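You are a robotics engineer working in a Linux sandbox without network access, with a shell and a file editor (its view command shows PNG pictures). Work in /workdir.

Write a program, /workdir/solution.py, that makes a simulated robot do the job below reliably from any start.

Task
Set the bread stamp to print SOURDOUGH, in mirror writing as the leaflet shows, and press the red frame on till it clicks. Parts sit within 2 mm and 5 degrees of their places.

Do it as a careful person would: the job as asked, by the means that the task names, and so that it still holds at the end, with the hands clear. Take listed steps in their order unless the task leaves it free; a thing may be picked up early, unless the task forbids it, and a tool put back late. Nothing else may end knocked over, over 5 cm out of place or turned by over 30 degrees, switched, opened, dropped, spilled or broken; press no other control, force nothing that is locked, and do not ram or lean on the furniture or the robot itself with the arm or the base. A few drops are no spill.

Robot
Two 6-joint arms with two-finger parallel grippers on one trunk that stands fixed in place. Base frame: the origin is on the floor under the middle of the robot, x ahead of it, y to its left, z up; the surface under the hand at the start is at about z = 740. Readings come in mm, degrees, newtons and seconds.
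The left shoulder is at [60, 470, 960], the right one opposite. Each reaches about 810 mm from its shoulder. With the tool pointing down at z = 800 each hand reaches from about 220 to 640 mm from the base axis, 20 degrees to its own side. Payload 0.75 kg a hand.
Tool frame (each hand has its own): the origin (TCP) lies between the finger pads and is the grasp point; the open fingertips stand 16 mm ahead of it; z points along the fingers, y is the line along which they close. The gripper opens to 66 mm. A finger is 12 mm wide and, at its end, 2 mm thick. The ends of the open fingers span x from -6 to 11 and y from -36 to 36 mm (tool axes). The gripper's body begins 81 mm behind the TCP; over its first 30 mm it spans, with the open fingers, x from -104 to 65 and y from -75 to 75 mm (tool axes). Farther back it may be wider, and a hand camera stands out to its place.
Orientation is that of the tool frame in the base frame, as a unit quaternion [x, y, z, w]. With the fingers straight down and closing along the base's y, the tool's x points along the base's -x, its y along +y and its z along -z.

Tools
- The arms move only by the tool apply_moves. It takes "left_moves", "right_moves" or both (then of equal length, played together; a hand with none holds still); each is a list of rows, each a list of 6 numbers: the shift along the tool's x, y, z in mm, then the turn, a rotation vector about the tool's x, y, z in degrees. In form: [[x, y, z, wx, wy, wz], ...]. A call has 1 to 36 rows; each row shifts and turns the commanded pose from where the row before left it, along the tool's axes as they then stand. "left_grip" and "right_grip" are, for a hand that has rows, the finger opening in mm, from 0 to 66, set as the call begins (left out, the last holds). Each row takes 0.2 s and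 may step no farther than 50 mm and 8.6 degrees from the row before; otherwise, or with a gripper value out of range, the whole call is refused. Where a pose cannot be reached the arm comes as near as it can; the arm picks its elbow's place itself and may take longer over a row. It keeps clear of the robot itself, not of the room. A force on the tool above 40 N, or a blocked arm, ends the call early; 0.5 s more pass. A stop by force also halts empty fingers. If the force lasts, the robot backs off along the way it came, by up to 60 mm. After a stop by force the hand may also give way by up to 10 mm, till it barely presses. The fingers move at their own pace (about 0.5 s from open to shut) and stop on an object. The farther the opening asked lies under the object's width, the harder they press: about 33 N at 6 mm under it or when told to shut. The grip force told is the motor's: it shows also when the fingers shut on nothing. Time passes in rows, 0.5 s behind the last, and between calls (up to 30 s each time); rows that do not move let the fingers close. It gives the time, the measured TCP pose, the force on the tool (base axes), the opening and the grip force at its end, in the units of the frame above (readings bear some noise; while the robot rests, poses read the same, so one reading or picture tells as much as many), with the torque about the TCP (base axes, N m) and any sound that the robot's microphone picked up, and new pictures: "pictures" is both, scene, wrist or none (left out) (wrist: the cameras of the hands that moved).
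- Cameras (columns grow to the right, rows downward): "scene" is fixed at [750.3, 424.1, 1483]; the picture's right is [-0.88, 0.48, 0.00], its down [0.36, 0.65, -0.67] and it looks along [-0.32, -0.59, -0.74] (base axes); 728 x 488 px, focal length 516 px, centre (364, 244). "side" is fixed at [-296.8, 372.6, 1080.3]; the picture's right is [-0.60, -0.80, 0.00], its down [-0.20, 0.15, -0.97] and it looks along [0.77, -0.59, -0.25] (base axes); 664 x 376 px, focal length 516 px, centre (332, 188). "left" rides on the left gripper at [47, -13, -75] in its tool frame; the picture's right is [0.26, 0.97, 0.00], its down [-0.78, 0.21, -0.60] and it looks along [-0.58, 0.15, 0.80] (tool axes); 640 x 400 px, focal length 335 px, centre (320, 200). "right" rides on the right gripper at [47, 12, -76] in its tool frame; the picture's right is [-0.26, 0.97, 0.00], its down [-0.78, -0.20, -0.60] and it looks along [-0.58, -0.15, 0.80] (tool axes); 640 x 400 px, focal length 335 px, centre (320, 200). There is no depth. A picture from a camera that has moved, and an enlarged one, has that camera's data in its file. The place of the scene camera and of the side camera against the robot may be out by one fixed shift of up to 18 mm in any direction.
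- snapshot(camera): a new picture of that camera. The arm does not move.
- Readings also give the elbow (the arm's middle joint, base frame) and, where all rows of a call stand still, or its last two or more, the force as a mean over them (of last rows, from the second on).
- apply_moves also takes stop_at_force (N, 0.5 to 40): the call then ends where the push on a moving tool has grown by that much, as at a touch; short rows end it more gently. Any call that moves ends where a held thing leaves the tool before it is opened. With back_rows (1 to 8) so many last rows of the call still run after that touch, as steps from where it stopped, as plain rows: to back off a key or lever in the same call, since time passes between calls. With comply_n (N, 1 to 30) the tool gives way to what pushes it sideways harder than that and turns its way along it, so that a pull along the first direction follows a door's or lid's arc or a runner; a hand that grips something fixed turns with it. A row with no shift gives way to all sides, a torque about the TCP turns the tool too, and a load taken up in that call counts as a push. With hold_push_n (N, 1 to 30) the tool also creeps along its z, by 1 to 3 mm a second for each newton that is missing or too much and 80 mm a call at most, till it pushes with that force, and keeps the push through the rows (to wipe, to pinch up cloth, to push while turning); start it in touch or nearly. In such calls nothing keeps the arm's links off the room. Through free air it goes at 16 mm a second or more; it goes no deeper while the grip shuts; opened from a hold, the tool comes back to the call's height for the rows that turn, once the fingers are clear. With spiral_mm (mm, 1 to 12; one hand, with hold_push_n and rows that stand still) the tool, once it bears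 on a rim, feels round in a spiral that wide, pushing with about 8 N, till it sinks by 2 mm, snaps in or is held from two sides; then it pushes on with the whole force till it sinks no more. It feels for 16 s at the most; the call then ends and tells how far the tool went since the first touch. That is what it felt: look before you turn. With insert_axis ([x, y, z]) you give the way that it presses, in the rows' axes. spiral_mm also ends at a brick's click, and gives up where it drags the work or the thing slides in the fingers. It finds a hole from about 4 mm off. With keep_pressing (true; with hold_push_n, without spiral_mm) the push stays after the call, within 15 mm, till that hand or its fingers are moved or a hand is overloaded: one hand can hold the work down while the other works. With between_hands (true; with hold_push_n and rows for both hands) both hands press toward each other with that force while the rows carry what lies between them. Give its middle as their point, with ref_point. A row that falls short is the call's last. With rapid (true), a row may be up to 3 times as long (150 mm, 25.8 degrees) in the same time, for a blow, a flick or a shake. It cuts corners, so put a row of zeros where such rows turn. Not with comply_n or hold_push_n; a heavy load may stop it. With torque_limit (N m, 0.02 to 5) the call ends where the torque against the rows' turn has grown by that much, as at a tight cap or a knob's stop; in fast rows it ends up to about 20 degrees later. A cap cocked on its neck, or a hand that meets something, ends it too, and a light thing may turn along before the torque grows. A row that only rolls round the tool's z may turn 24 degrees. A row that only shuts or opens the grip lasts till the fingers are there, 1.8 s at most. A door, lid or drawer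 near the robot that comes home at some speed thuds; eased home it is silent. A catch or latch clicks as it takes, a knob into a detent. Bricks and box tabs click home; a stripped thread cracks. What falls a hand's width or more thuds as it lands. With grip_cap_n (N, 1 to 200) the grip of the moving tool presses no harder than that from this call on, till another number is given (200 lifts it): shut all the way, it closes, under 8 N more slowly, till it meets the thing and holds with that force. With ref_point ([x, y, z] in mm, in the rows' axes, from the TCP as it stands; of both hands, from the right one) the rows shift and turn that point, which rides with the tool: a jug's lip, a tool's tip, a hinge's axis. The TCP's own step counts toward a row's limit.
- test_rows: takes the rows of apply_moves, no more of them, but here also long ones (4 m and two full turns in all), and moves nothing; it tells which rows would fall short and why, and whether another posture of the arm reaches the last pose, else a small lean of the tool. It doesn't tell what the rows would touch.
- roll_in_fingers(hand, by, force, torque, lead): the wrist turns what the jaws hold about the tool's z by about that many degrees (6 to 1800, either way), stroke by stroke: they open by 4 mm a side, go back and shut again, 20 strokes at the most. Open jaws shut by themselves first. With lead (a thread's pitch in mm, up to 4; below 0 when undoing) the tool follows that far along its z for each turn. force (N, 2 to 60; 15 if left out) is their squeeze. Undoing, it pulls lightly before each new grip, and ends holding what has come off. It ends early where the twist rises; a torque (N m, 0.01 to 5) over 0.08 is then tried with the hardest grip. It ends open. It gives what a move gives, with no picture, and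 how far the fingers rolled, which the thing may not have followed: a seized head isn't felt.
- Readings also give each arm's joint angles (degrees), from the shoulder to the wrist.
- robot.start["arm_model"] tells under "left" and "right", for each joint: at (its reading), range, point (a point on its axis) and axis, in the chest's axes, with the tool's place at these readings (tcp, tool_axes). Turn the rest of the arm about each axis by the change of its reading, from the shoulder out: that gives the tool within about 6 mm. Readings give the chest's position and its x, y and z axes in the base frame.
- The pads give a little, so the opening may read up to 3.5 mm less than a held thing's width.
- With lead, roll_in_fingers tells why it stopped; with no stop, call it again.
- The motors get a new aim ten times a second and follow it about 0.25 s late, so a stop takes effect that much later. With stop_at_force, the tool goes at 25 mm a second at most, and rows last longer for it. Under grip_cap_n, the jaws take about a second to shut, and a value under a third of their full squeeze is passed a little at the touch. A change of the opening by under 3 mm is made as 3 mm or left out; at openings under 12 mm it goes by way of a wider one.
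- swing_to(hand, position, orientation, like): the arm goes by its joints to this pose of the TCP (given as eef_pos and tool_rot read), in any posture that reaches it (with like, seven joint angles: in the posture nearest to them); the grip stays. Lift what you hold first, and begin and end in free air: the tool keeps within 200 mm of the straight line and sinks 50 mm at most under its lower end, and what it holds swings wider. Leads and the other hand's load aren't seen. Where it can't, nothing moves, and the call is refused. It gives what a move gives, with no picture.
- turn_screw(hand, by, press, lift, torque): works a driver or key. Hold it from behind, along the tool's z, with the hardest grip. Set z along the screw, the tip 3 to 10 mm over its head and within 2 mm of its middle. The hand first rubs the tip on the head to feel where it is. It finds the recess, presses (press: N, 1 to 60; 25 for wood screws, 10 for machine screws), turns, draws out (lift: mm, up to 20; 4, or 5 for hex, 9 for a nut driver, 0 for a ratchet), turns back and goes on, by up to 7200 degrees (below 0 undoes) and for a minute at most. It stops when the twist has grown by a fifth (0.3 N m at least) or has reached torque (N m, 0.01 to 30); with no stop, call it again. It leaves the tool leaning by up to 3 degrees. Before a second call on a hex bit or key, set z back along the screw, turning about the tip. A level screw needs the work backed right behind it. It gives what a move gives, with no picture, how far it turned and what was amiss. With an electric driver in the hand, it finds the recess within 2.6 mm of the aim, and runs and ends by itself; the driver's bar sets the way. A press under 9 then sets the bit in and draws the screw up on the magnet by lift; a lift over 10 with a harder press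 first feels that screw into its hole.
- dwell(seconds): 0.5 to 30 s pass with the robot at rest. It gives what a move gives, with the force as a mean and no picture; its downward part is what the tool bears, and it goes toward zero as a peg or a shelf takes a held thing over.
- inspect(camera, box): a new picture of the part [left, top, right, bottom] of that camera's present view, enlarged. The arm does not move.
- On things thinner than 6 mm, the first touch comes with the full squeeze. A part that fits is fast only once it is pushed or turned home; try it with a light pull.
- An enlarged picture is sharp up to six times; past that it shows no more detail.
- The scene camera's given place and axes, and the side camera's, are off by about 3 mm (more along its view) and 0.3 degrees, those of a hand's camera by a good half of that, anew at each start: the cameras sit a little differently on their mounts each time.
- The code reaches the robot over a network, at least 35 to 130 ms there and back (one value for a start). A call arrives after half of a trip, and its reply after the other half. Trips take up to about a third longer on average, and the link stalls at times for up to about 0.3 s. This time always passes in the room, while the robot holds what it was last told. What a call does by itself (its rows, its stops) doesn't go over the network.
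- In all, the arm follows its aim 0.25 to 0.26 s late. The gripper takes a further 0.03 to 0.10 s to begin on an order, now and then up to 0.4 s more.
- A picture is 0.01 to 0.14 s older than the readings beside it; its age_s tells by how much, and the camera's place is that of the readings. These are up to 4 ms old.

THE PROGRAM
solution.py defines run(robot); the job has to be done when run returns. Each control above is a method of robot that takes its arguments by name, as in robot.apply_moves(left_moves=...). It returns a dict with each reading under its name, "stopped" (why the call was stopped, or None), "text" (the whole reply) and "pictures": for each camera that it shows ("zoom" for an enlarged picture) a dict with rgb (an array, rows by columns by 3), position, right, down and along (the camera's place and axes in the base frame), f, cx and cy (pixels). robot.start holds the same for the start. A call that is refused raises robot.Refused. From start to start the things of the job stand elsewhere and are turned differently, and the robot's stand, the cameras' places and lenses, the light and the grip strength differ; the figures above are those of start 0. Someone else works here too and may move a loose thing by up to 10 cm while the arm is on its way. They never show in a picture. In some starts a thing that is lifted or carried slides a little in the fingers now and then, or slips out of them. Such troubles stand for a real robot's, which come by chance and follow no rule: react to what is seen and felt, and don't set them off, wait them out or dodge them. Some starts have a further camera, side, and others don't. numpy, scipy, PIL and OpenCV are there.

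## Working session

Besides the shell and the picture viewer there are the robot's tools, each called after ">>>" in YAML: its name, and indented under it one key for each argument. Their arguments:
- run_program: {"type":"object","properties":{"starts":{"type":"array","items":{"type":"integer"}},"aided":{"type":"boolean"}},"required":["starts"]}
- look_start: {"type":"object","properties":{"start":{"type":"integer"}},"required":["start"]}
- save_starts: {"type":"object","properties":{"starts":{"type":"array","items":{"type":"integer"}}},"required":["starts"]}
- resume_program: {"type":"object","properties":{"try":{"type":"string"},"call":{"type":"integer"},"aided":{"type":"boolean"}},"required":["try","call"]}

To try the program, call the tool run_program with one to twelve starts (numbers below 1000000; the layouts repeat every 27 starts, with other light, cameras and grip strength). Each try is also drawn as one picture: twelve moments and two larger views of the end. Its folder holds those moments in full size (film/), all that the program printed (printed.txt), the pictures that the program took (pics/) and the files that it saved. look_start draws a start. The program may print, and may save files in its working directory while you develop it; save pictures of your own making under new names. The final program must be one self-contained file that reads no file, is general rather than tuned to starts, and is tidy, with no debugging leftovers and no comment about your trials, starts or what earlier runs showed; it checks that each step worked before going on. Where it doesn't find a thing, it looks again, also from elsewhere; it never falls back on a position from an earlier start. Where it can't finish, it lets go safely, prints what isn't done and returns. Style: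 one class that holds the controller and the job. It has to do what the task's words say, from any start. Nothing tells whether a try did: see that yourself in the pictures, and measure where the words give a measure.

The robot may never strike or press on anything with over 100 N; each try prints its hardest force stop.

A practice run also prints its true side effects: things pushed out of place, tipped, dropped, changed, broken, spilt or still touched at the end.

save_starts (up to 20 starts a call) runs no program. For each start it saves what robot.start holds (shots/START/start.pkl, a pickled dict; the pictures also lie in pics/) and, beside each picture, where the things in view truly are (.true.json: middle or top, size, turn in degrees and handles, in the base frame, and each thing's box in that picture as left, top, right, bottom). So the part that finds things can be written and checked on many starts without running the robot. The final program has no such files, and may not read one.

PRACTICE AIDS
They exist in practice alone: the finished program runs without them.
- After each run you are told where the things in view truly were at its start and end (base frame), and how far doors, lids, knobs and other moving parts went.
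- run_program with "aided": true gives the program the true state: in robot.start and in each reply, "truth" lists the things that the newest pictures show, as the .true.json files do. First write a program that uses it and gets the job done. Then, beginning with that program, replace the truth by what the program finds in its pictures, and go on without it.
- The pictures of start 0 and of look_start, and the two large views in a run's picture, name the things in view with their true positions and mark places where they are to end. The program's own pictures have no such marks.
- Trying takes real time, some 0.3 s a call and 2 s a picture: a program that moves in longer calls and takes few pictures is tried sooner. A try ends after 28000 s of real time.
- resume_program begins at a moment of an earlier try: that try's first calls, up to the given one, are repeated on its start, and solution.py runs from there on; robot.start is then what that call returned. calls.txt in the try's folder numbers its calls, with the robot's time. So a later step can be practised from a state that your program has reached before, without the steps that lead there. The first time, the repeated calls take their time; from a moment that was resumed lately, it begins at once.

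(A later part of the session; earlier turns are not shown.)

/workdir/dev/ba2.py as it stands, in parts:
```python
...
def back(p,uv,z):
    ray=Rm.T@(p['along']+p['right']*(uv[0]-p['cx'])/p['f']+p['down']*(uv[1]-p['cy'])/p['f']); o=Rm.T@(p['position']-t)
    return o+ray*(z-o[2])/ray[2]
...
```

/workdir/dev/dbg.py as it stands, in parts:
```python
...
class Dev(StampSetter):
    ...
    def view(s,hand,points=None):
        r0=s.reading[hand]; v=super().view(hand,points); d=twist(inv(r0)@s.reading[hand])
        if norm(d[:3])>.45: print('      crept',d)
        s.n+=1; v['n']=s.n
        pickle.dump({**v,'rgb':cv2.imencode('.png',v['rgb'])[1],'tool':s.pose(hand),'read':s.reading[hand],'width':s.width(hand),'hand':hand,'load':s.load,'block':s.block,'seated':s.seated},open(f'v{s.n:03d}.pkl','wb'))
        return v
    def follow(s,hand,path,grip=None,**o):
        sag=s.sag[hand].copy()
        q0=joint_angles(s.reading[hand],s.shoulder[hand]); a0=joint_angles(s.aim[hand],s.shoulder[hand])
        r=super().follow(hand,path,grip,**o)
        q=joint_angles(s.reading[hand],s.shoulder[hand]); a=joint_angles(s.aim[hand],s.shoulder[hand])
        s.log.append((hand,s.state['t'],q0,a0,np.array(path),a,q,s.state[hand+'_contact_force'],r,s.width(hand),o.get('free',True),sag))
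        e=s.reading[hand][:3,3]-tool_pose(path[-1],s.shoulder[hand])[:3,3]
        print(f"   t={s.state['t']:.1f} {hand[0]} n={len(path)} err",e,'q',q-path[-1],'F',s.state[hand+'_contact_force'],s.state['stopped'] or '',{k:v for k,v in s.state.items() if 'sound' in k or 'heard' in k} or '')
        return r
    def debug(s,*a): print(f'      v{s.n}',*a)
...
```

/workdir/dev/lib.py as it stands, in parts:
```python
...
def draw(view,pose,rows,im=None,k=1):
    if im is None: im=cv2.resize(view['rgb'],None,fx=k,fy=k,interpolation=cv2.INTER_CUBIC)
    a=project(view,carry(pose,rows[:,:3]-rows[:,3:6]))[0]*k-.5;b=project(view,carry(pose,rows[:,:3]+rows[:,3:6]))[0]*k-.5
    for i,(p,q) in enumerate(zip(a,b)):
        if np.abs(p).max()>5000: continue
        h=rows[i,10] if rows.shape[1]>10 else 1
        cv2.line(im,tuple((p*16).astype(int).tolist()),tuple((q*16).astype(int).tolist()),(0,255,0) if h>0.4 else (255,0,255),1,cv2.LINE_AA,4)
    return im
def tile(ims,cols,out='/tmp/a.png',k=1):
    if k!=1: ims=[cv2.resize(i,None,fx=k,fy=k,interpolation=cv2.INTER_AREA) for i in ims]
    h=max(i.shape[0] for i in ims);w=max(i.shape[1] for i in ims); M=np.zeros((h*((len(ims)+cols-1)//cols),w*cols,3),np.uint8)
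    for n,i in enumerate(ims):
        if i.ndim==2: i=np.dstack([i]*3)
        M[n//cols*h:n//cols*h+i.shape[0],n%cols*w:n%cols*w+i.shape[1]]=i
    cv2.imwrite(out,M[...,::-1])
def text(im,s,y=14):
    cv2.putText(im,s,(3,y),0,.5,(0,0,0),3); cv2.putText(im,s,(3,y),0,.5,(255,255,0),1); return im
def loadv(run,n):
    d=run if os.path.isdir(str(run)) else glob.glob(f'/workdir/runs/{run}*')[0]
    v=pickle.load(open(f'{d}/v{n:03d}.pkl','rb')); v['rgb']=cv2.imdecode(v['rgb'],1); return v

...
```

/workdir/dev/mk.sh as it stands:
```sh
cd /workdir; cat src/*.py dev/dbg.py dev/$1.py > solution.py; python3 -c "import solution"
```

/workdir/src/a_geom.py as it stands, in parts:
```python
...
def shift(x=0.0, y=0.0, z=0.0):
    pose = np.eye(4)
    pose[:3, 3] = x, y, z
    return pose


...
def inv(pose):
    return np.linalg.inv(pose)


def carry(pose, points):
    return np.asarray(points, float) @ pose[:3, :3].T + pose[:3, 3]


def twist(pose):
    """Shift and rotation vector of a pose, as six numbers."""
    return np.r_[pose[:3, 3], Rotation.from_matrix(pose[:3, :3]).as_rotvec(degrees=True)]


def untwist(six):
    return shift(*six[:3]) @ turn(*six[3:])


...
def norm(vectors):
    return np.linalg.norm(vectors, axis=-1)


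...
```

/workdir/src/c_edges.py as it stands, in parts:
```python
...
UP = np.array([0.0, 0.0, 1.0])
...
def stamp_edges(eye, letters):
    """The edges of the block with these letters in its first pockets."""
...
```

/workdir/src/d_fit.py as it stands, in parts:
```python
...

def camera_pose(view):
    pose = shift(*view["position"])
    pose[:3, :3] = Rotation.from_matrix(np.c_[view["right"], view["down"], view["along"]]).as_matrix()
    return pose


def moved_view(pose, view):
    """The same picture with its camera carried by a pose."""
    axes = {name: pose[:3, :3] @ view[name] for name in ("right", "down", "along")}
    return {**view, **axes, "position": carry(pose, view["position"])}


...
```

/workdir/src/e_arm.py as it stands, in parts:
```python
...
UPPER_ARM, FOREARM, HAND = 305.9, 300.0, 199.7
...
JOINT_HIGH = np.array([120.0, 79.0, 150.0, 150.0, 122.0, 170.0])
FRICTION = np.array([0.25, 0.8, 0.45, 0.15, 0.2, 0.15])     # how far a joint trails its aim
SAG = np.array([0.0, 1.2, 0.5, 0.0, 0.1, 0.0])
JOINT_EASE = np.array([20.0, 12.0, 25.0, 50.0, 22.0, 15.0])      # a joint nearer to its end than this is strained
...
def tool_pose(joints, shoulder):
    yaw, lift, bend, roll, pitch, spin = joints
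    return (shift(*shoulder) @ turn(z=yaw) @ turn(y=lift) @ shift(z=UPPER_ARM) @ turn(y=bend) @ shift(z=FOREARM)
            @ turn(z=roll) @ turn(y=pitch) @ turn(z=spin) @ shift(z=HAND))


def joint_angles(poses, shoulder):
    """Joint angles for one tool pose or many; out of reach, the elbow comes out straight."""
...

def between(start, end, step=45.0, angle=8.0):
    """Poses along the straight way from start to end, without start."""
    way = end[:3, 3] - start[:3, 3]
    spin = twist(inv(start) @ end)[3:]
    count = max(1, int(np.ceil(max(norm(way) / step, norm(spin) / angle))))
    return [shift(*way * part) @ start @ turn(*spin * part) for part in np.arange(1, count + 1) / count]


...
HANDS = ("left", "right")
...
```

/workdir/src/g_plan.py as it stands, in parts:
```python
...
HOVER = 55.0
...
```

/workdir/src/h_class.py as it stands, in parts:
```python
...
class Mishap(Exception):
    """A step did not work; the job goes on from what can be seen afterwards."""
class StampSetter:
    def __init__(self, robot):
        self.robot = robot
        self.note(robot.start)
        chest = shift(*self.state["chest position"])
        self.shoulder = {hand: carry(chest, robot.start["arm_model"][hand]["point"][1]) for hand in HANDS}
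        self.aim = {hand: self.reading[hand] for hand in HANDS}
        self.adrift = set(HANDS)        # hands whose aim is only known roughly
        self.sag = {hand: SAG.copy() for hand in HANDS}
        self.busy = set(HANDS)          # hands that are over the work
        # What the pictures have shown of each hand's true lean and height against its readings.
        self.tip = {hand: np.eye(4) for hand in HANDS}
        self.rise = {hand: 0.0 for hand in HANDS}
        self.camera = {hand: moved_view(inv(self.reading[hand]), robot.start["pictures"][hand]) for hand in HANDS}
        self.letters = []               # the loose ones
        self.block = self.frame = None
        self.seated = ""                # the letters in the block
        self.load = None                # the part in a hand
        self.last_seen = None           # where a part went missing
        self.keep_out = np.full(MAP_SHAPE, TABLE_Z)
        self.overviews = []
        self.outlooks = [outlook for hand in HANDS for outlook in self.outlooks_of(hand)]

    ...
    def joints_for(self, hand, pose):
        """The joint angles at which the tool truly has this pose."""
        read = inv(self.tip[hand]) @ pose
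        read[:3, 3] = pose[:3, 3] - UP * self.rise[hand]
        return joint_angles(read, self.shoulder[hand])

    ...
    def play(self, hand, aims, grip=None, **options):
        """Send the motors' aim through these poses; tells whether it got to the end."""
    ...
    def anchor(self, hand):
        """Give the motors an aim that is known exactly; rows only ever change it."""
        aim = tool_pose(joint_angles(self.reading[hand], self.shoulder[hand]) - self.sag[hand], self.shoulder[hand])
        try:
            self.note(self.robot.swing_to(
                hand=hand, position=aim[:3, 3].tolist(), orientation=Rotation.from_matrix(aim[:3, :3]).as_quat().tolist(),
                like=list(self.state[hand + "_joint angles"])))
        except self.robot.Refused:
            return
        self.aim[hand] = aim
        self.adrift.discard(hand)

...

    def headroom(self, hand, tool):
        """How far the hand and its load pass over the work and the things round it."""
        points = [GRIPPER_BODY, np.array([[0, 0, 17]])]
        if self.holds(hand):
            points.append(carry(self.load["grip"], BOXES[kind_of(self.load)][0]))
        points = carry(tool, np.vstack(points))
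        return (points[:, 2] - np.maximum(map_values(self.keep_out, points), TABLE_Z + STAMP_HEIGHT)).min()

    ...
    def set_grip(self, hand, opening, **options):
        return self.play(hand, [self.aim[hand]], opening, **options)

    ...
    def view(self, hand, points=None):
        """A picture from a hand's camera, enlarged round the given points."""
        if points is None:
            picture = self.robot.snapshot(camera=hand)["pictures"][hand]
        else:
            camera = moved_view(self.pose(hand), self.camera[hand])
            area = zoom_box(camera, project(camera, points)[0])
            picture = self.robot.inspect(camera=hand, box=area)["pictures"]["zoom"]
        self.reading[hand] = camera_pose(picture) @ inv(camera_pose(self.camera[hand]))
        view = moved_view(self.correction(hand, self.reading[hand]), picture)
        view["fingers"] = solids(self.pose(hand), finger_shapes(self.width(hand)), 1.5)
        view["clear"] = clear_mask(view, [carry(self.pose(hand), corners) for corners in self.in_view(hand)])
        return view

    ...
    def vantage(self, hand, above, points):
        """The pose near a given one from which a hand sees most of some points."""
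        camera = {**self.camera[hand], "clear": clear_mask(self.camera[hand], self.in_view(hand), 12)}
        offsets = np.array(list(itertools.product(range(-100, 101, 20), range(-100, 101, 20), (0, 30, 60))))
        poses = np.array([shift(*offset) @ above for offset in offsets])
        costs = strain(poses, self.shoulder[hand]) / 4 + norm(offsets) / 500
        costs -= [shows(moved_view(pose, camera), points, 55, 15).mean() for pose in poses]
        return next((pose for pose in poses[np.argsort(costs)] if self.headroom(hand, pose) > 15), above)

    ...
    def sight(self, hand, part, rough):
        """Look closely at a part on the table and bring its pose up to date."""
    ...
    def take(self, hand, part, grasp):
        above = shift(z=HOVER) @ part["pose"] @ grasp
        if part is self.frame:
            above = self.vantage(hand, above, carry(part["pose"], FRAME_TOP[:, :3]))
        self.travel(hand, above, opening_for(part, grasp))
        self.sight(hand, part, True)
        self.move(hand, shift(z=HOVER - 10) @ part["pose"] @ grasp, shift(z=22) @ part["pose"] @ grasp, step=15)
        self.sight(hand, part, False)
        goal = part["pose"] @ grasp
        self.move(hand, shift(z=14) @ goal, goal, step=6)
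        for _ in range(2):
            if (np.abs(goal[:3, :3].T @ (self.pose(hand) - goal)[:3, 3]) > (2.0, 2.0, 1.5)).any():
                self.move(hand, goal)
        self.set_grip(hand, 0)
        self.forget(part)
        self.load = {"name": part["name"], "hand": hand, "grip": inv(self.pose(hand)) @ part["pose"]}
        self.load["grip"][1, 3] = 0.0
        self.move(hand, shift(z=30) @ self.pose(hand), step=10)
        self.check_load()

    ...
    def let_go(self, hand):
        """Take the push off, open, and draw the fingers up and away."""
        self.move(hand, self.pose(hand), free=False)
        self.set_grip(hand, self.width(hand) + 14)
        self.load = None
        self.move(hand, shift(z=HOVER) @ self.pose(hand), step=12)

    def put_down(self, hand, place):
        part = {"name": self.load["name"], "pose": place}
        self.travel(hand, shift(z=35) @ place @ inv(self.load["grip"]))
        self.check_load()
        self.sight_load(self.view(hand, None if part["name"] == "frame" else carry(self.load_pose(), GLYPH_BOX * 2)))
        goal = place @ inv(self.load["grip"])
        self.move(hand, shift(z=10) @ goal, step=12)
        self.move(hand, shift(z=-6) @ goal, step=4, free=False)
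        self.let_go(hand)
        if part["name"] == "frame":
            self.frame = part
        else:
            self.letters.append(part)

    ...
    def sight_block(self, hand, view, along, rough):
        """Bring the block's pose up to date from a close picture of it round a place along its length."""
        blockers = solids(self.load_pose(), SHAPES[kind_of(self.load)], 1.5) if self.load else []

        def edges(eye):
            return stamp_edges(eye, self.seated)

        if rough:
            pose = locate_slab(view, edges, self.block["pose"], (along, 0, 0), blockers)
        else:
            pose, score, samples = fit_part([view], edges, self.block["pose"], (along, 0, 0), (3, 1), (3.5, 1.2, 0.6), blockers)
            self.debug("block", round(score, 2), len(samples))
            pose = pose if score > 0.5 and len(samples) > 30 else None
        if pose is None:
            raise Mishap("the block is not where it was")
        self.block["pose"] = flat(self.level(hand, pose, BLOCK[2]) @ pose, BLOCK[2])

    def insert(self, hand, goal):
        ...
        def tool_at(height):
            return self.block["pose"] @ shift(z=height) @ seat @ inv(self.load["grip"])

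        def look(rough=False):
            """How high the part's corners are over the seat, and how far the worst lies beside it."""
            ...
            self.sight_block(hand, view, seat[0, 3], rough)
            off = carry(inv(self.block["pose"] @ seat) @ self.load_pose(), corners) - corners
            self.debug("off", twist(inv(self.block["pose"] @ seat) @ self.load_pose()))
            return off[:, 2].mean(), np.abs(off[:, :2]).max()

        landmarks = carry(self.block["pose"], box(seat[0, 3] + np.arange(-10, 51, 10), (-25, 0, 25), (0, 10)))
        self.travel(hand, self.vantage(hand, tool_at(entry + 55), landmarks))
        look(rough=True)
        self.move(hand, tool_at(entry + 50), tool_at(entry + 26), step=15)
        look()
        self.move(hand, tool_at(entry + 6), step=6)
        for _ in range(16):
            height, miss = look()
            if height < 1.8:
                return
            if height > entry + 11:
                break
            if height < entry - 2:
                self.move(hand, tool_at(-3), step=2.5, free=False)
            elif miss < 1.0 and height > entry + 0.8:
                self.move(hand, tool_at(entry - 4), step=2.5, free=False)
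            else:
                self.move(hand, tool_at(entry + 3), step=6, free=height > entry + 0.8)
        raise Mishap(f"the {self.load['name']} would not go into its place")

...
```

```bash
cd /workdir && cat > /tmp/a.py <<'E'
exec(open('/workdir/dev/lib.py').read())
np.set_printoptions(precision=2,linewidth=220)
for run in ('015_start0','015_start8'):
    out=pickle.load(open(f'runs/{run}/steps.pkl','rb'))
    R=[o for o in out if o[0]=='right']
    C=np.array([twist(inv(o[3])@o[5]) for o in R]); print(run,'cam in tool sd',C.std(0)); c=untwist(C.mean(0))
    for hand in ('right','left'):
      for j in (4,3,5,0,2,1):
        O=[o for o in out if o[0]==hand and o[1]==j]
        a=np.array([o[2] for o in O]); 
        qj=np.array([np.array(o[4])[[0,1,3,4,5,6]] for o in O])
        q=np.array([joint_angles(o[5]@inv(c) if hand=='right' else o[3],o[6]) for o in O])
        if j==4 and hand=='right': print('da   ',np.diff(a[:,j],prepend=a[0,j]-.6)); print('qj-q',(qj-q).mean(0),(qj-q).std(0))
        print(hand[0],j,(q-a)[:,j],'others sd',(q-a).std(0))
        if run.endswith('0'): print('   ',(qj-a)[:,j]-np.mean((qj-q)[:,j]))
E
python3 /tmp/a.py
```

```text
015_start0 cam in tool sd [0.16 0.16 0.17 0.05 0.05 0.05]
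da    [ 0.6   0.4   0.15  0.15 -0.15 -0.15 -0.15 -0.15 -0.15 -0.5  -0.3   0.3   0.3  -0.3 ]
qj-q [ -0.01 -11.25  11.25  -0.05   0.05  -0.07] [0.01 0.03 0.02 0.02 0.03 0.01]
r 4 [-0.17 -0.14 -0.28 -0.43 -0.17 -0.02  0.36  0.02  0.16  0.17 -0.11  0.06 -0.25  0.19] others sd [0.01 0.03 0.04 0.02 0.21 0.01]
    [-0.15 -0.15 -0.3  -0.45 -0.2  -0.05  0.4   0.05  0.2   0.2  -0.1   0.1  -0.3   0.2 ]
r 3 [-0.08 -0.31 -0.3  -0.3  -0.14  0.01  0.06  0.21  0.35  0.07  0.37  0.07 -0.03  0.28] others sd [0.01 0.04 0.07 0.22 0.09 0.02]
    [-0.08 -0.38 -0.33 -0.28 -0.13  0.02  0.07  0.22  0.37  0.07  0.37  0.07 -0.03  0.27]
r 5 [-0.19 -0.12 -0.28 -0.44 -0.26 -0.11  0.05  0.2  -0.14  0.28  0.58  0.28 -0.02  0.3 ] others sd [0.02 0.03 0.05 0.1  0.15 0.27]
    [-0.22 -0.22 -0.27 -0.42 -0.27 -0.12  0.03  0.18 -0.17  0.33  0.63  0.33  0.03  0.23]
r 0 [-0.13 -0.15 -0.29 -0.41 -0.24 -0.09  0.06  0.21  0.16  0.33  0.25 -0.05 -0.32 -0.02] others sd [0.22 0.01 0.1  0.07 0.13 0.15]
    [-0.15 -0.15 -0.3  -0.45 -0.3  -0.05  0.1   0.25  0.2   0.3   0.3  -0.1  -0.3  -0.  ]
r 2 [-0.01  0.3   0.09  0.26  0.49  0.63  0.82  1.02  1.    1.37  0.87  1.15  0.68  0.92] others sd [0.02 0.04 0.4  0.09 0.2  0.02]
    [0.04 0.34 0.11 0.29 0.51 0.64 0.86 0.99 1.01 1.36 0.91 1.06 0.61 0.86]
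r 1 [0.2  0.22 0.39 0.32 0.81 1.28 1.68 1.74 1.92 1.9  2.1  1.19 0.47 1.36] others sd [0.01 0.67 0.13 0.07 0.12 0.02]
    [0.18 0.18 0.33 0.38 0.83 1.28 1.73 1.78 1.93 1.93 2.13 1.13 0.43 1.33]
l 4 [-0.3  -0.12 -0.25 -0.04  0.15 -0.1   0.08  0.44  0.4   0.24 -0.22 -0.2  -0.06  0.26] others sd [0.03 0.19 0.17 0.08 0.23 0.05]
    [-0.18 -0.18 -0.33 -0.18  0.07  0.02  0.17  0.32  0.47  0.17 -0.23 -0.13 -0.03  0.27]
l 3 [-0.01 -0.31 -0.46  0.01  0.16  0.19  0.34  0.23  0.16  0.31  0.33  0.02 -0.18  0.25] others sd [0.02 0.03 0.23 0.24 0.14 0.07]
    [ 0.15 -0.35 -0.5  -1.25 -1.1  -0.75 -0.6  -0.25  0.1   0.9   1.5   1.3   0.8   1.1 ]
l 5 [-0.2  -0.5  -0.65  0.03  0.05  0.33  0.34  0.49  0.45  0.81  0.42 -0.04 -0.31 -0.  ] others sd [0.02 0.05 0.25 0.08 0.24 0.4 ]
    [ 0.41 -0.09 -0.24 -1.19 -1.04 -0.89 -0.64 -0.49 -0.04  0.46  1.56  1.26  0.96  1.26]
l 0 [-0.34 -0.18 -0.31 -0.31 -0.15  0.04  0.19  0.28  0.37  0.16  0.23 -0.06 -0.35 -0.05] others sd [0.24 0.03 0.09 0.09 0.27 0.07]
    [ 0.25 -0.65 -0.9  -1.15 -1.   -0.85 -0.7  -0.55 -0.3   0.9   1.4   1.1   0.8   1.1 ]
l 2 [ 0.52  0.55  0.62  0.42  0.6   0.84  1.01  0.74  0.75  0.99  0.51 -0.03  0.01  0.57] others sd [0.01 0.04 0.29 0.09 0.2  0.06]
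    [0.53 0.63 0.6  0.38 0.6  0.83 1.05 0.68 0.8  0.95 0.5  0.05 0.   0.45]
l 1 [0.58 0.53 0.56 0.55 1.08 1.53 1.94 2.31 2.41 2.31 2.28 1.34 0.58 1.52] others sd [0.02 0.73 0.18 0.08 0.23 0.05]
    [0.59 0.49 0.54 0.59 1.04 1.49 1.94 2.39 2.44 2.24 2.24 1.34 0.64 1.54]
015_start8 cam in tool sd [0.13 0.16 0.15 0.05 0.06 0.05]
da    [ 0.6   0.4   0.15  0.15 -0.15 -0.15 -0.15 -0.15 -0.15 -0.5  -0.3   0.3   0.3  -0.3 ]
qj-q [  0.01 -11.19  11.2   -0.03   0.05  -0.04] [0.04 0.05 0.05 0.02 0.04 0.01]
r 4 [-0.14 -0.02 -0.07 -0.22 -0.08  0.07  0.22  0.38 -0.21  0.3  -0.09 -0.04 -0.36 -0.06] others sd [0.02 0.03 0.06 0.02 0.2  0.01]
r 3 [ 0.03 -0.21 -0.34 -0.49 -0.33 -0.18 -0.03 -0.01  0.14 -0.15  0.15 -0.16 -0.31 -0.02] others sd [0.01 0.01 0.02 0.18 0.12 0.05]
r 5 [-0.37 -0.36 -0.46 -0.6  -0.44 -0.29 -0.13 -0.02  0.13  0.24  0.48  0.22 -0.09  0.2 ] others sd [0.02 0.02 0.03 0.06 0.12 0.31]
r 0 [-0.5  -0.3  -0.31 -0.37 -0.16 -0.    0.15  0.24  0.38  0.21  0.28 -0.03 -0.33 -0.03] others sd [0.27 0.02 0.06 0.06 0.14 0.11]
r 2 [-0.09  0.25  0.44  0.24  0.52  0.74  0.89  1.    1.    1.24  1.02  0.56  0.23  0.63] others sd [0.01 0.03 0.37 0.06 0.12 0.02]
r 1 [0.36 0.39 0.44 0.44 0.9  1.36 1.78 1.88 1.82 2.01 2.02 1.08 0.6  1.5 ] others sd [0.01 0.63 0.06 0.06 0.15 0.01]
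l 4 [-0.22  0.05 -0.11 -0.06  0.4   0.55 -0.05  0.27  0.27  0.1   0.49  0.11 -0.29  0.34] others sd [0.03 0.13 0.24 0.06 0.25 0.06]
l 3 [-0.18 -0.36 -0.5  -0.45 -0.28 -0.13  0.02  0.05  0.2  -0.03  0.27 -0.02 -0.2   0.  ] others sd [0.02 0.05 0.25 0.22 0.23 0.04]
l 5 [-0.26 -0.57  0.12 -0.03  0.12  0.23  0.38  0.41  0.56  0.18  0.35  0.04 -0.3   0.  ] others sd [0.01 0.03 0.1  0.08 0.22 0.3 ]
l 0 [-0.45 -0.25 -0.2  -0.21 -0.05  0.11  0.24  0.34  0.3   0.39  0.22 -0.08 -0.35 -0.03] others sd [0.26 0.04 0.15 0.09 0.19 0.05]
l 2 [0.21 0.17 0.62 0.47 0.54 0.65 0.56 0.79 0.77 0.69 0.65 0.43 0.01 0.47] others sd [0.02 0.04 0.22 0.08 0.17 0.03]
l 1 [0.32 0.61 0.54 0.54 1.02 1.49 1.94 1.95 1.87 2.01 1.91 0.99 0.56 1.48] others sd [0.02 0.62 0.09 0.07 0.18 0.05]
```

```bash
cd /workdir && cat > /tmp/a.py <<'E'
exec(open('/workdir/dev/lib.py').read())
D=[]
for f in sorted(glob.glob('runs/01[0-4]_*/log.pkl')):
    for r in pickle.load(open(f,'rb')):
        if len(r)<12: continue
        hand,t,q0,a0,path,a,q,F,ok,w,free,sag=r
        if not ok or not free or len(path)<3 or F[2]>6: continue
        P=np.vstack([q0,path]); d=P[-1]-P[max(0,len(P)-3)]; d1=P[-1]-P[-2]
        D.append((f[5:-8]+hand[0],q,q-a,d,d1))
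print(len(D))
Q=np.array([d[1] for d in D]);E=np.array([d[2] for d in D]);W=np.array([d[3] for d in D]);W1=np.array([d[4] for d in D]);G=np.array([d[0].split('_')[1] for d in D])
r=np.radians(Q)
for j in range(6):
    m=(np.abs(W[:,j])>1)&(np.sign(W[:,j])==np.sign(W1[:,j]))&(np.abs(W1[:,j])>.3)
    cols={1:[np.sin(r[:,1]),np.sin(r[:,1]+r[:,2])],2:[np.sin(r[:,1]+r[:,2])],4:[np.sin(r[:,1]+r[:,2]+r[:,4])]}.get(j,[])
    for name,X in (('const',np.c_[np.sign(W[:,j]),np.ones(len(Q))]),('grav',np.c_[np.sign(W[:,j]),*cols] if cols else None),('grav+speed',np.c_[np.sign(W[:,j]),np.clip(W1[:,j],-3,3),*cols])):
        if X is None: continue
        c=np.linalg.lstsq(X[m],E[m,j],rcond=None)[0]; res=E[:,j]-X@c
        print(j,name,m.sum(),c,'sd',res[m].std().round(2),{g:res[m&(G==g)].mean().round(2).item() for g in sorted(set(G.tolist())) if (m&(G==g)).any()})
E
python3 /tmp/a.py
```

```text
85
0 const 1 [-0.06  0.06] sd 0.0 {'start0r': 0.0}
0 grav+speed 1 [-0.08 -0.05] sd 0.0 {'start0r': -0.0}
1 const 38 [-0.87  1.26] sd 0.23 {'start0l': 0.03, 'start0r': -0.02, 'start8l': -0.0}
1 grav 38 [-0.84  0.28  1.15] sd 0.25 {'start0l': -0.04, 'start0r': 0.06, 'start8l': -0.09}
1 grav+speed 38 [-0.85  0.01  0.3   1.14] sd 0.25 {'start0l': -0.04, 'start0r': 0.06, 'start8l': -0.09}
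2 const 19 [-0.27  0.74] sd 0.39 {'start0l': 0.06, 'start0r': -0.04, 'start8l': 0.04}
2 grav 19 [-0.3   0.85] sd 0.38 {'start0l': 0.03, 'start0r': -0.02, 'start8l': 0.01}
2 grav+speed 19 [-0.19 -0.15  0.87] sd 0.37 {'start0l': 0.04, 'start0r': -0.02, 'start8l': -0.01}
3 const 0 [0. 0.] sd nan {}
3 grav+speed 0 [0. 0.] sd nan {}
4 const 43 [-0.04 -0.02] sd 0.26 {'start0l': -0.05, 'start0r': 0.04, 'start8l': -0.02}
4 grav 43 [-0.03  0.31] sd 0.26 {'start0l': -0.06, 'start0r': 0.02, 'start8l': -0.04}
4 grav+speed 43 [-0.22  0.13  0.25] sd 0.24 {'start0l': -0.04, 'start0r': 0.01, 'start8l': -0.04}
5 const 2 [-0.51 -0.36] sd 0.0 {'start0r': 0.0}
5 grav+speed 2 [ 14.16 -18.09] sd 0.0 {'start0r': 0.0}
numpy/_core/_methods.py:222: RuntimeWarning: Degrees of freedom <= 0 for slice
  ret = _var(a, axis=axis, dtype=dtype, out=out, ddof=ddof,
numpy/_core/_methods.py:180: RuntimeWarning: invalid value encountered in divide
  arrmean = um.true_divide(arrmean, div, out=arrmean,
numpy/_core/_methods.py:214: RuntimeWarning: invalid value encountered in scalar divide
  ret = ret.dtype.type(ret / rcount)
```

```bash
cd /workdir && cat > /tmp/a.py <<'E'
exec(open('/workdir/dev/lib.py').read())
ims=[]
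for run,n in (('014_start8',40),('014_start8',41),('014_start0',37),('014_start0',46)):
    v=loadv(run,n); b=v['block']['pose']
    rows=stamp_edges(carry(inv(b),v['position']),v['seated'])
    ims.append(text(draw(v,b,rows),str(n)))
tile(ims,2)
E
python3 /tmp/a.py
```

```text
(no output)
```

View /tmp/a.png

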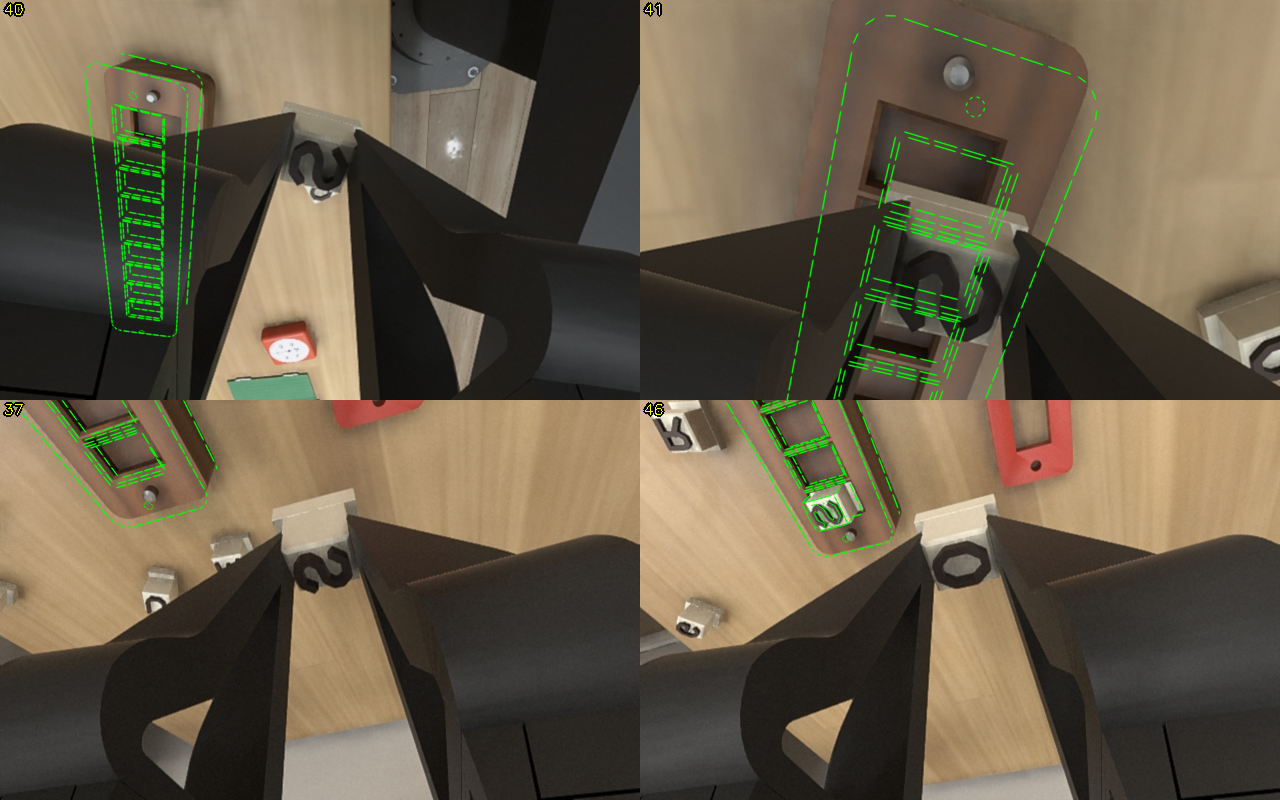

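```bash
cd /workdir && cat > dev/ed.py <<'E'
def sub(path, old, new, count=1):
    path=path if '/' in path else __import__('glob').glob(f'/workdir/src/{path}_*.py')[0]
    s=open(path).read(); assert old in s, (path, old); open(path,'w').write(s.replace(old,new,count))
def cut(path, start, end, new):
    """replace from start up to (not including) end"""
    path=path if '/' in path else __import__('glob').glob(f'/workdir/src/{path}_*.py')[0]
    s=open(path).read(); i=s.index(start); j=s.index(end,i+1) if end else len(s)
    open(path,'w').write(s[:i]+new+s[j:])
E
python3 - <<'E'
exec(open('/workdir/dev/ed.py').read())
sub('h','''        self.reading[hand] = camera_pose(picture) @ inv(camera_pose(self.camera[hand]))
''','')
cut('d','def camera_pose(','def moved_view(','')
open('/workdir/dev/lib.py','a').write('''
def camera_pose(view):
    pose = shift(*view["position"])
    pose[:3, :3] = Rotation.from_matrix(np.c_[view["right"], view["down"], view["along"]]).as_matrix()
    return pose
''')
sub('e','FRICTION = np.array([0.25, 0.8, 0.45, 0.15, 0.2, 0.15])','FRICTION = np.array([0.25, 0.8, 0.35, 0.2, 0.12, 0.25])')
sub('e','SAG = np.array([0.0, 1.2, 0.5, 0.0, 0.1, 0.0])','SAG = np.array([0.0, 1.25, 0.65, 0.0, 0.0, 0.0])')
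sub('e','''def between(''','''def nudged(angles, goal, shoulder):
    """Joint angles that take the fingertips to the place and heading of a nearby pose while the two
    stickiest joints, yaw and elbow, stay as they are. The tool leans a little for it."""
    def miss(trial):
        pose = tool_pose(trial, shoulder)
        return np.r_[carry(pose, 22 * UP) - carry(goal, 22 * UP), twist(pose @ inv(goal))[5]]

    ways = np.eye(6)[[1, 3, 4, 5]]
    for _ in range(2):
        slopes = np.array([miss(angles + 0.1 * way) - miss(angles) for way in ways]).T / 0.1
        angles = angles - np.linalg.lstsq(slopes, miss(angles), rcond=1e-3)[0] @ ways
    return angles


def between(''')
sub('h','''        self.sag = {hand: SAG.copy() for hand in HANDS}
''','')
sub('h','- self.sag[hand], self.shoulder[hand])\n        try','- SAG, self.shoulder[hand])\n        try')
cut('h','    def follow(','    def headroom(','''    def follow(self, hand, path, grip=None, **options):
        """Lead the joints along a path of angles, aiming ahead by what friction and weight hold back."""
        before, aims = joint_angles(self.reading[hand], self.shoulder[hand]), []
        for angles in path:
            way = np.clip((angles - before) / 0.1, -1, 1)
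            aims.append(tool_pose(angles - SAG + way * FRICTION, self.shoulder[hand]))
            before = angles
        return self.play(hand, aims, grip, **options)

    def move(self, hand, *goals, step=40.0, **options):
        """Take the tool through the goals in straight lines."""
        poses = [self.pose(hand)]
        for goal in goals:
            poses += between(poses[-1], goal, step, 7.0)
        return self.follow(hand, [self.joints_for(hand, pose) for pose in poses[1:]], **options)

    def nudge(self, hand, *goals, step=4.0, **options):
        """A short and exact move, mostly up or down."""
        poses, path = [self.pose(hand)], [joint_angles(self.reading[hand], self.shoulder[hand])]
        for goal in goals:
            poses += between(poses[-1], goal, step, 7.0)
        for pose in poses[1:]:
            path.append(nudged(path[-1], tool_pose(self.joints_for(hand, pose), self.shoulder[hand]), self.shoulder[hand]))
        return self.follow(hand, path[1:], **options)

    def wiggle(self, hand, radius):
        """Rub the load round in a shrinking circle with the wrist, keeping the push on it."""
        centre, aims = joint_angles(self.aim[hand], self.shoulder[hand]), []
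        pitch = np.radians(centre[4])
        for k, size in enumerate(np.linspace(np.degrees(radius / HAND), 0, 15)):
            roll, nod = size * np.sin(k) / np.sin(pitch), size * np.cos(k)
            aims.append(tool_pose(centre + (0, 0, 0, roll, nod, -roll * np.cos(pitch)), self.shoulder[hand]))
        return self.play(hand, aims)

''')
cut('h','        self.move(hand, shift(z=HOVER - 10)','        self.set_grip(hand, 0)','''        self.move(hand, shift(z=HOVER - 10) @ part["pose"] @ grasp, shift(z=22) @ part["pose"] @ grasp, step=15)
        self.sight(hand, part, False)
        goal = part["pose"] @ grasp
        if norm((self.pose(hand) - goal)[:2, 3]) > 5:
            self.move(hand, shift(z=17) @ goal, step=6)
        self.nudge(hand, shift(z=14) @ goal, goal, step=5)
        if (np.abs((inv(goal) @ self.pose(hand))[:3, 3]) > (2.0, 2.0, 1.8)).any():
            self.nudge(hand, goal)
''')
sub('h','self.move(hand, self.pose(hand), free=False)','self.move(hand, self.pose(hand))')
sub('h','self.move(hand, shift(z=-6) @ goal, step=4, free=False)','self.nudge(hand, shift(z=-5) @ goal)')
sub('h','(along, 0, 0), (3, 1), (3.5, 1.2, 0.6), blockers)','(along, 0, 0), (5, 1.5), (6, 2, 0.6), blockers)')
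cut('h','        self.move(hand, tool_at(entry + 50), tool_at(entry + 26), step=15)','        raise Mishap(f"the {self.load[\'name\']} would not go','''        while norm((tool_at(0) - self.pose(hand))[:2, 3]) > 55:
            self.move(hand, between(self.pose(hand), tool_at(entry + 35), 55)[0])
            look()
        self.move(hand, tool_at(entry + 35), tool_at(entry + 26), step=15)
        look()
        self.move(hand, tool_at(entry + 10), step=6)
        for _ in range(14):
            height, miss = look()
            if height < 1.8:
                return
            if height > entry + 16:
                break
            if height < entry - 3:
                self.nudge(hand, tool_at(-3), step=2.5)
                self.wiggle(hand, 1.2)
            elif miss < 1.3:
                self.nudge(hand, tool_at(entry - 6), step=2.5)
                self.debug("contact", look())
                self.wiggle(hand, 2.5)
            elif miss < 4.5:
                self.nudge(hand, tool_at(entry + 3))
            else:
                self.move(hand, tool_at(entry + 8), step=6)
''')
sub('h','norm(offsets) / 500','norm(offsets) / 300')
s=open('/workdir/dev/dbg.py').read()
s=s.replace("r0=s.reading[hand]; v=super().view(hand,points); d=twist(inv(r0)@s.reading[hand])\n        if norm(d[:3])>.45: print('      crept',d)\n        s.n+=1","v=super().view(hand,points); s.n+=1")
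s=s.replace("        sag=s.sag[hand].copy()\n","        sag=SAG\n")
open('/workdir/dev/dbg.py','w').write(s)
E
sh dev/mk.sh e6
```

```text
(no output)
```

>>> run_program:
  starts: [0,8]

```text
start 0: the program ran to its end; ended at 729 s after 436 calls; force stops 0; side effects: bs h8 is still touched; picture: runs/016_start0/film.png
truly, at the start (base frame, mm): bread stamp block middle [479.0, -119.0, 758.0], turned -93.0 degrees; letter s block middle [495.0, 133.0, 753.0], turned -174.0 degrees; letter o block middle [345.0, -208.0, 753.0], turned 108.0 degrees; letter u block middle [320.0, -19.0, 753.0], turned 71.0 degrees; letter r block middle [412.0, -144.0, 753.0], turned 164.0 degrees; letter d block middle [557.0, 60.0, 753.0], turned -113.0 degrees; letter o block middle [380.0, -54.0, 753.0], turned 1.0 degrees; letter u block middle [419.0, -296.0, 753.0], turned 148.0 degrees; letter g block middle [306.0, -257.0, 753.0], turned -142.0 degrees; letter h block middle [384.0, 194.0, 753.0], turned -45.0 degrees; stamp frame middle [599.0, -123.0, 745.0], turned -94.0 degrees; letter y block middle [327.0, -105.0, 753.0], turned -85.0 degrees; letter e block middle [482.0, -285.0, 753.0], turned -98.0 degrees; thermometer middle [362.0, 255.0, 748.0], turned -82.0 degrees; green mailer right inner wall middle [402.0, 353.0, 741.0], turned to 0.0 degrees (shut 90.0, open 0.0); salt box middle [537.0, 330.0, 748.0], turned -98.0 degrees
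truly, at the end (base frame, mm): bread stamp block middle [525.0, -81.0, 758.0], turned -103.0 degrees; letter s block middle [505.0, -163.0, 774.0], turned 77.0 degrees; letter o block middle [510.0, -143.0, 774.0], turned -103.0 degrees; letter u block middle [534.0, -41.0, 774.0], turned -103.0 degrees; letter r block middle [520.0, -102.0, 774.0], turned -103.0 degrees; letter d block middle [524.0, -81.0, 774.0], turned -103.0 degrees; letter o block middle [529.0, -61.0, 774.0], turned 77.0 degrees; letter u block middle [515.0, -122.0, 774.0], turned -103.0 degrees; letter g block middle [539.0, -20.0, 774.0], turned -103.0 degrees; letter h block middle [550.0, 3.0, 784.0], turned 76.0 degrees; stamp frame middle [599.0, -123.0, 745.0], turned -94.0 degrees; bread stamp leaflet middle [789.0, 33.0, 873.0], turned -80.0 degrees; letter y block middle [327.0, -105.0, 753.0], turned -85.0 degrees; letter e block middle [482.0, -285.0, 753.0], turned -98.0 degrees; green mailer right outer wall middle [402.0, 417.0, 741.0], turned to -0.0 degrees (shut 90.0, open 0.0); green mailer right wall top middle [402.0, 385.0, 741.0], turned to 0.0 degrees (shut 90.0, open 0.0)
truly, parts that move: green mailer right inner wall turns from 90 (shut) to 0 (open) degrees: 0 at the start, 0 to 0 on the way, 0 at the end; green mailer right front ear turns from 90 (shut) to 0 (open) degrees: -0 at the start, -0 to -0 on the way, -0 at the end; green mailer right outer wall turns from 90 (shut) to 0 (open) degrees: -0 at the start, -0 to -0 on the way, -0 at the end; green mailer right wall top turns from 90 (shut) to 0 (open) degrees: 0 at the start, 0 to 0 on the way, 0 at the end; green mailer right back ear turns from 90 (shut) to 0 (open) degrees: 0 at the start, 0 to 0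 on the way, 0 at the end
 0.41 -1.  ] F [-16.5, -12.6, 13.1]  
      v162 load moved [-2.03 -0.13 -0.9  -0.06  1.18  0.11]
      v162 block 0.68 196
      v162 off [-2.73  0.14  3.49 -2.06  2.75  1.05]
      v162 contact (np.float64(3.486184519044059), np.float64(2.9943338988934123))
      v163 load moved [ 3.1   0.25  1.3   0.29 -1.68 -0.39]
      v163 block 0.7 193
      v163 off [ 0.54  0.07  4.55 -2.05  1.22  1.05]
   t=680.1 r n=4 err [3.19 1.17 7.7 ] q [-0.28 -0.12 -0.98  0.6   0.68 -0.71] F [-15.6, -11.7, 15.3]  
      v164 load moved [-1.93  0.12 -0.68 -0.38  0.44  0.09]
      v164 block 0.69 200
      v164 off [-1.25  0.14  3.94 -2.94  2.74  0.74]
   t=686.1 r n=3 err [3.02 2.46 7.05] q [-0.13 -0.09 -0.88  0.58  0.25 -0.68] F [-15.3, -11.8, 11.5]  
      v165 block 0.7 205
      v165 off [-1.69  0.12  3.92 -3.47  3.38  1.21]
   t=692.1 r n=3 err [1.98 2.21 6.91] q [-0.09 -0.17 -0.72  0.53  0.36 -0.92] F [-6.9, -5.0, 13.2]  
      v166 load moved [ 0.34  0.04  0.42  0.1  -0.66 -0.77]
      v166 block 0.72 206
      v166 off [-1.03  0.18  4.17 -3.92  3.25  0.29]
   t=698.1 r n=3 err [3.22 2.31 7.61] q [-0.14  0.2  -1.64  0.31  0.86 -0.24] F [-18.2, -14.5, 13.6]  
      v167 block 0.71 211
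      v167 off [-1.29  0.01  4.27 -4.2   4.35  1.08]
   t=704.1 r n=3 err [3.38 2.62 7.36] q [-0.21  0.29 -1.61  0.76  0.72 -0.8 ] F [-14.4, -10.8, 13.6]  
      v168 block 0.7 203
      v168 off [-0.59 -0.07  4.58 -4.61  4.3   1.14]
   t=710.1 r n=3 err [4.71 3.43 8.34] q [-0.2   0.81 -2.85  0.48  1.19 -0.22] F [-17.0, -12.7, 13.2]  
      v169 block 0.7 207
      v169 off [-1.    0.16  4.91 -4.9   5.86  0.72]
   t=716.0 r n=2 err [1.73 1.32 3.75] q [-0.08  0.56 -1.75 -0.    1.03 -0.18] F [-17.7, -13.1, 10.1]  
      v170 block 0.69 206
      v170 off [-1.27  0.01  5.   -5.51  6.12  1.04]
      v170 contact (np.float64(4.998503247164536), np.float64(1.6252328722726457))
      v171 block 0.7 208
      v171 off [-1.4   0.07  5.09 -5.78  6.55  0.77]
   t=722.4 r n=2 err [ 0.95  0.56 -2.8 ] q [-0.08  0.71 -0.77  0.34  0.05 -0.86] F [-9.3, -5.7, -0.5]  
      v172 block 0.72 207
      v172 off [-0.97  0.38  7.43 -6.09  6.12  0.07]
   t=724.4 r n=3 err [5.31 2.42 8.23] q [-0.19  0.06 -1.23  0.57 -0.2   0.01] F [-11.6, -7.6, 10.7]  
      v173 block 0.54 190
      v173 off [-4.86  4.12  9.69 -5.96  7.48 -0.51]
      v173 contact (np.float64(9.693191994269682), np.float64(4.961438919389241))
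MISHAP the H would not go into its place
seated SOURDOUG t 728.9

start 8: the program ran to its end; ended at 579 s after 336 calls; force stops 0; side effects: none; picture: runs/016_start8/film.png
truly, at the start (base frame, mm): bread stamp block middle [428.0, 83.0, 758.0], turned 70.0 degrees; letter s block middle [292.0, 10.0, 753.0], turned 77.0 degrees; letter o block middle [583.0, 17.0, 753.0], turned -104.0 degrees; letter u block middle [549.0, -396.0, 753.0], turned -156.0 degrees; letter r block middle [584.0, 85.0, 753.0], turned -34.0 degrees; letter d block middle [406.0, -319.0, 753.0], turned -133.0 degrees; letter o block middle [306.0, 64.0, 753.0], turned -70.0 degrees; letter u block middle [369.0, -147.0, 753.0], turned 63.0 degrees; letter g block middle [415.0, -155.0, 753.0], turned -143.0 degrees; letter h block middle [353.0, -67.0, 753.0], turned -101.0 degrees; stamp frame middle [550.0, -191.0, 745.0], turned 86.0 degrees; letter y block middle [327.0, -105.0, 753.0], turned -85.0 degrees; thermometer middle [362.0, 255.0, 748.0], turned -82.0 degrees; letter e block middle [482.0, -285.0, 753.0], turned -98.0 degrees; green mailer right inner wall middle [401.0, 354.0, 741.0], turned to 0.0 degrees (shut 90.0, open 0.0); green mailer right wall top middle [401.0, 385.0, 741.0], turned to 0.0 degrees (shut 90.0, open 0.0)
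truly, at the end (base frame, mm): bread stamp block middle [435.0, 77.0, 758.0], turned 68.0 degrees; letter s block middle [404.0, 0.0, 774.0], turned -112.0 degrees; letter o block middle [443.0, 97.0, 774.0], turned 68.0 degrees; letter u block middle [419.0, 39.0, 774.0], turned -112.0 degrees; letter r block middle [427.0, 58.0, 774.0], turned -112.0 degrees; letter d block middle [435.0, 77.0, 774.0], turned -112.0 degrees; letter o block middle [411.0, 19.0, 774.0], turned 68.0 degrees; letter u block middle [450.0, 116.0, 774.0], turned -112.0 degrees; letter g block middle [458.0, 136.0, 774.0], turned -112.0 degrees; letter h block middle [466.0, 155.0, 774.0], turned 68.0 degrees; stamp frame middle [550.0, -191.0, 745.0], turned 86.0 degrees; thermometer middle [362.0, 255.0, 748.0], turned -82.0 degrees; salt box middle [537.0, 330.0, 748.0], turned -98.0 degrees; green mailer right inner wall middle [401.0, 354.0, 741.0], turned to 0.0 degrees (shut 90.0, open 0.0); green mailer right outer wall middle [401.0, 418.0, 741.0], turned to -0.0 degrees (shut 90.0, open 0.0); green mailer right back ear middle [483.0, 427.0, 741.0], turned to 0.0 degrees (shut 90.0, open 0.0)
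truly, parts that move: green mailer right inner wall turns from 90 (shut) to 0 (open) degrees: 0 at the start, 0 to 0 on the way, 0 at the end; green mailer right wall top turns from 90 (shut) to 0 (open) degrees: 0 at the start, 0 to 0 on the way, 0 at the end; green mailer right front ear turns from 90 (shut) to 0 (open) degrees: -0 at the start, -0 to -0 on the way, -0 at the end; green mailer right outer wall turns from 90 (shut) to 0 (open) degrees: -0 at the start, -0 to -0 on the way, -0 at the end; green mailer front wall turns from 90 (shut) to 0 (open) degrees: 0 at the start, 0 to 0 on the way, 0 at the end; green mailer right lid wing turns from 90 (shut) to 0 (open) degrees: 0 at the start, 0 to 0 on the way, 0 at the end; green mailer right back ear turns from 90 (shut) to 0 (open) degrees: 0 at the start, 0 to 0 on the way, 0 at the end
float64(1.0411409298160041))
      v120 load moved [ 0.71 -0.88  2.1  -1.21 -0.7  -0.56]
      v120 block 0.82 91
      v120 off [ 1.47 -0.5  -0.39 -1.64 -1.26  0.04]
   t=531.6 l n=1 err [ 0.3  0.  -0. ] q [-0.01 -0.05  0.09  0.09 -0.19 -0.05] F [5.5, -5.4, -1.0]  
   t=535.0 l n=5 err [-0.2  0.8  1.4] q [ 0.02 -0.34  0.34  0.09 -0.13  0.25] F [1.3, 0.1, -5.3]  
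TAKE left H [362. -66.] 82 grasp [ 3.  0. 29.  0. 15.  0.] q [ -56.   70.   41.  -16.   58. -131.] cpu 54.3
   t=542.8 l n=33 err [ 1.12  0.   -0.96] q [ 0.12  0.2  -0.18 -0.12 -0.04  0.28] F [1.0, -0.9, 2.8]  
   t=545.5 l n=3 err [ 0.57  0.25 -0.5 ] q [ 0.07 -0.16  0.46 -0.1  -0.53  0.32] F [0.3, -1.2, 4.4]  
   t=547.8 l n=5 err [ 0.98 -0.92  0.82] q [-0.01 -0.02 -0.09  0.11 -0.23  0.06] F [0.6, -0.6, 3.1]  
   t=550.9 l n=3 err [-0.4  1.  -2.6] q [-0.04  0.06  0.36  0.19 -0.26  0.13] F [2.3, -2.9, -4.8]  
   width 17.8
   t=558.6 l n=33 err [-0.21 -2.71  0.8 ] q [-0.22 -0.09 -0.07 -0.01 -0.37 -0.07] F [1.7, -2.6, -1.4]  
      v123 load moved [-1.36 -1.37 -0.61  0.42  1.83  0.32]
       pitch [-10, 31, 38, 135, 36, 10, -2] 0.82
      v123 off [ 48.15 -67.4   67.11  -0.32   1.47   0.03]
   t=562.5 l n=2 err [ 0.68 -0.   -1.18] q [-0.08  0.08  0.13  0.38 -0.35 -0.18] F [-7.5, 6.9, 1.2]  
      v124 load moved [-0.02 -0.28 -0.24 -0.72  0.1  -0.28]
      v124 block 0.81 150
      v124 off [ 21.95 -35.85  54.29  -0.58   1.75  -0.17]
   t=564.7 l n=4 err [-3.45  0.54 -2.91] q [-0.22 -0.02  0.68  0.01 -0.17 -0.29] F [-6.2, 4.7, 2.0]  
      v125 block 0.84 58
      v125 off [-1.96 -5.59 31.18 -0.13  0.15  0.18]
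   t=566.6 l n=3 err [-0.32 -0.87 -0.73] q [-0.08 -0.13  0.38 -0.01 -0.6  -0.05] F [-10.1, 7.9, 1.6]  
      v126 block 0.82 62
      v126 off [ 0.67  0.67 17.25  0.87 -0.41 -0.11]
   t=569.4 l n=7 err [ 1.03 -1.11  5.77] q [-0.01 -0.79  0.27 -0.01 -0.23  0.13] F [-8.2, 6.5, 8.3]  
      v127 load moved [-0.25  0.51  0.18  1.37  0.05  0.03]
      v127 block 0.79 65
      v127 off [ 1.18  2.28  7.77  2.64 -0.35 -0.26]
      v127 contact (np.float64(7.769964093634826), np.float64(2.328974109855352))
      v128 load moved [-0.43 -0.04 -0.32  0.1   1.02  0.19]
      v128 block 0.81 70
      v128 off [-0.46  0.91  1.01  1.63  1.35  0.43]
   t=575.3 l n=1 err [ 0.2 -0.1 -0.1] q [ 0.01 -0.03  0.07 -0.01 -0.15  0.  ] F [6.5, -6.9, 0.0]  
   t=578.8 l n=5 err [-0.4 -0.3  0.6] q [-0.01 -0.06 -0.02 -0.11  0.08  0.19] F [0.1, -0.5, -4.5]  
seated SOURDOUGH t 578.8
```

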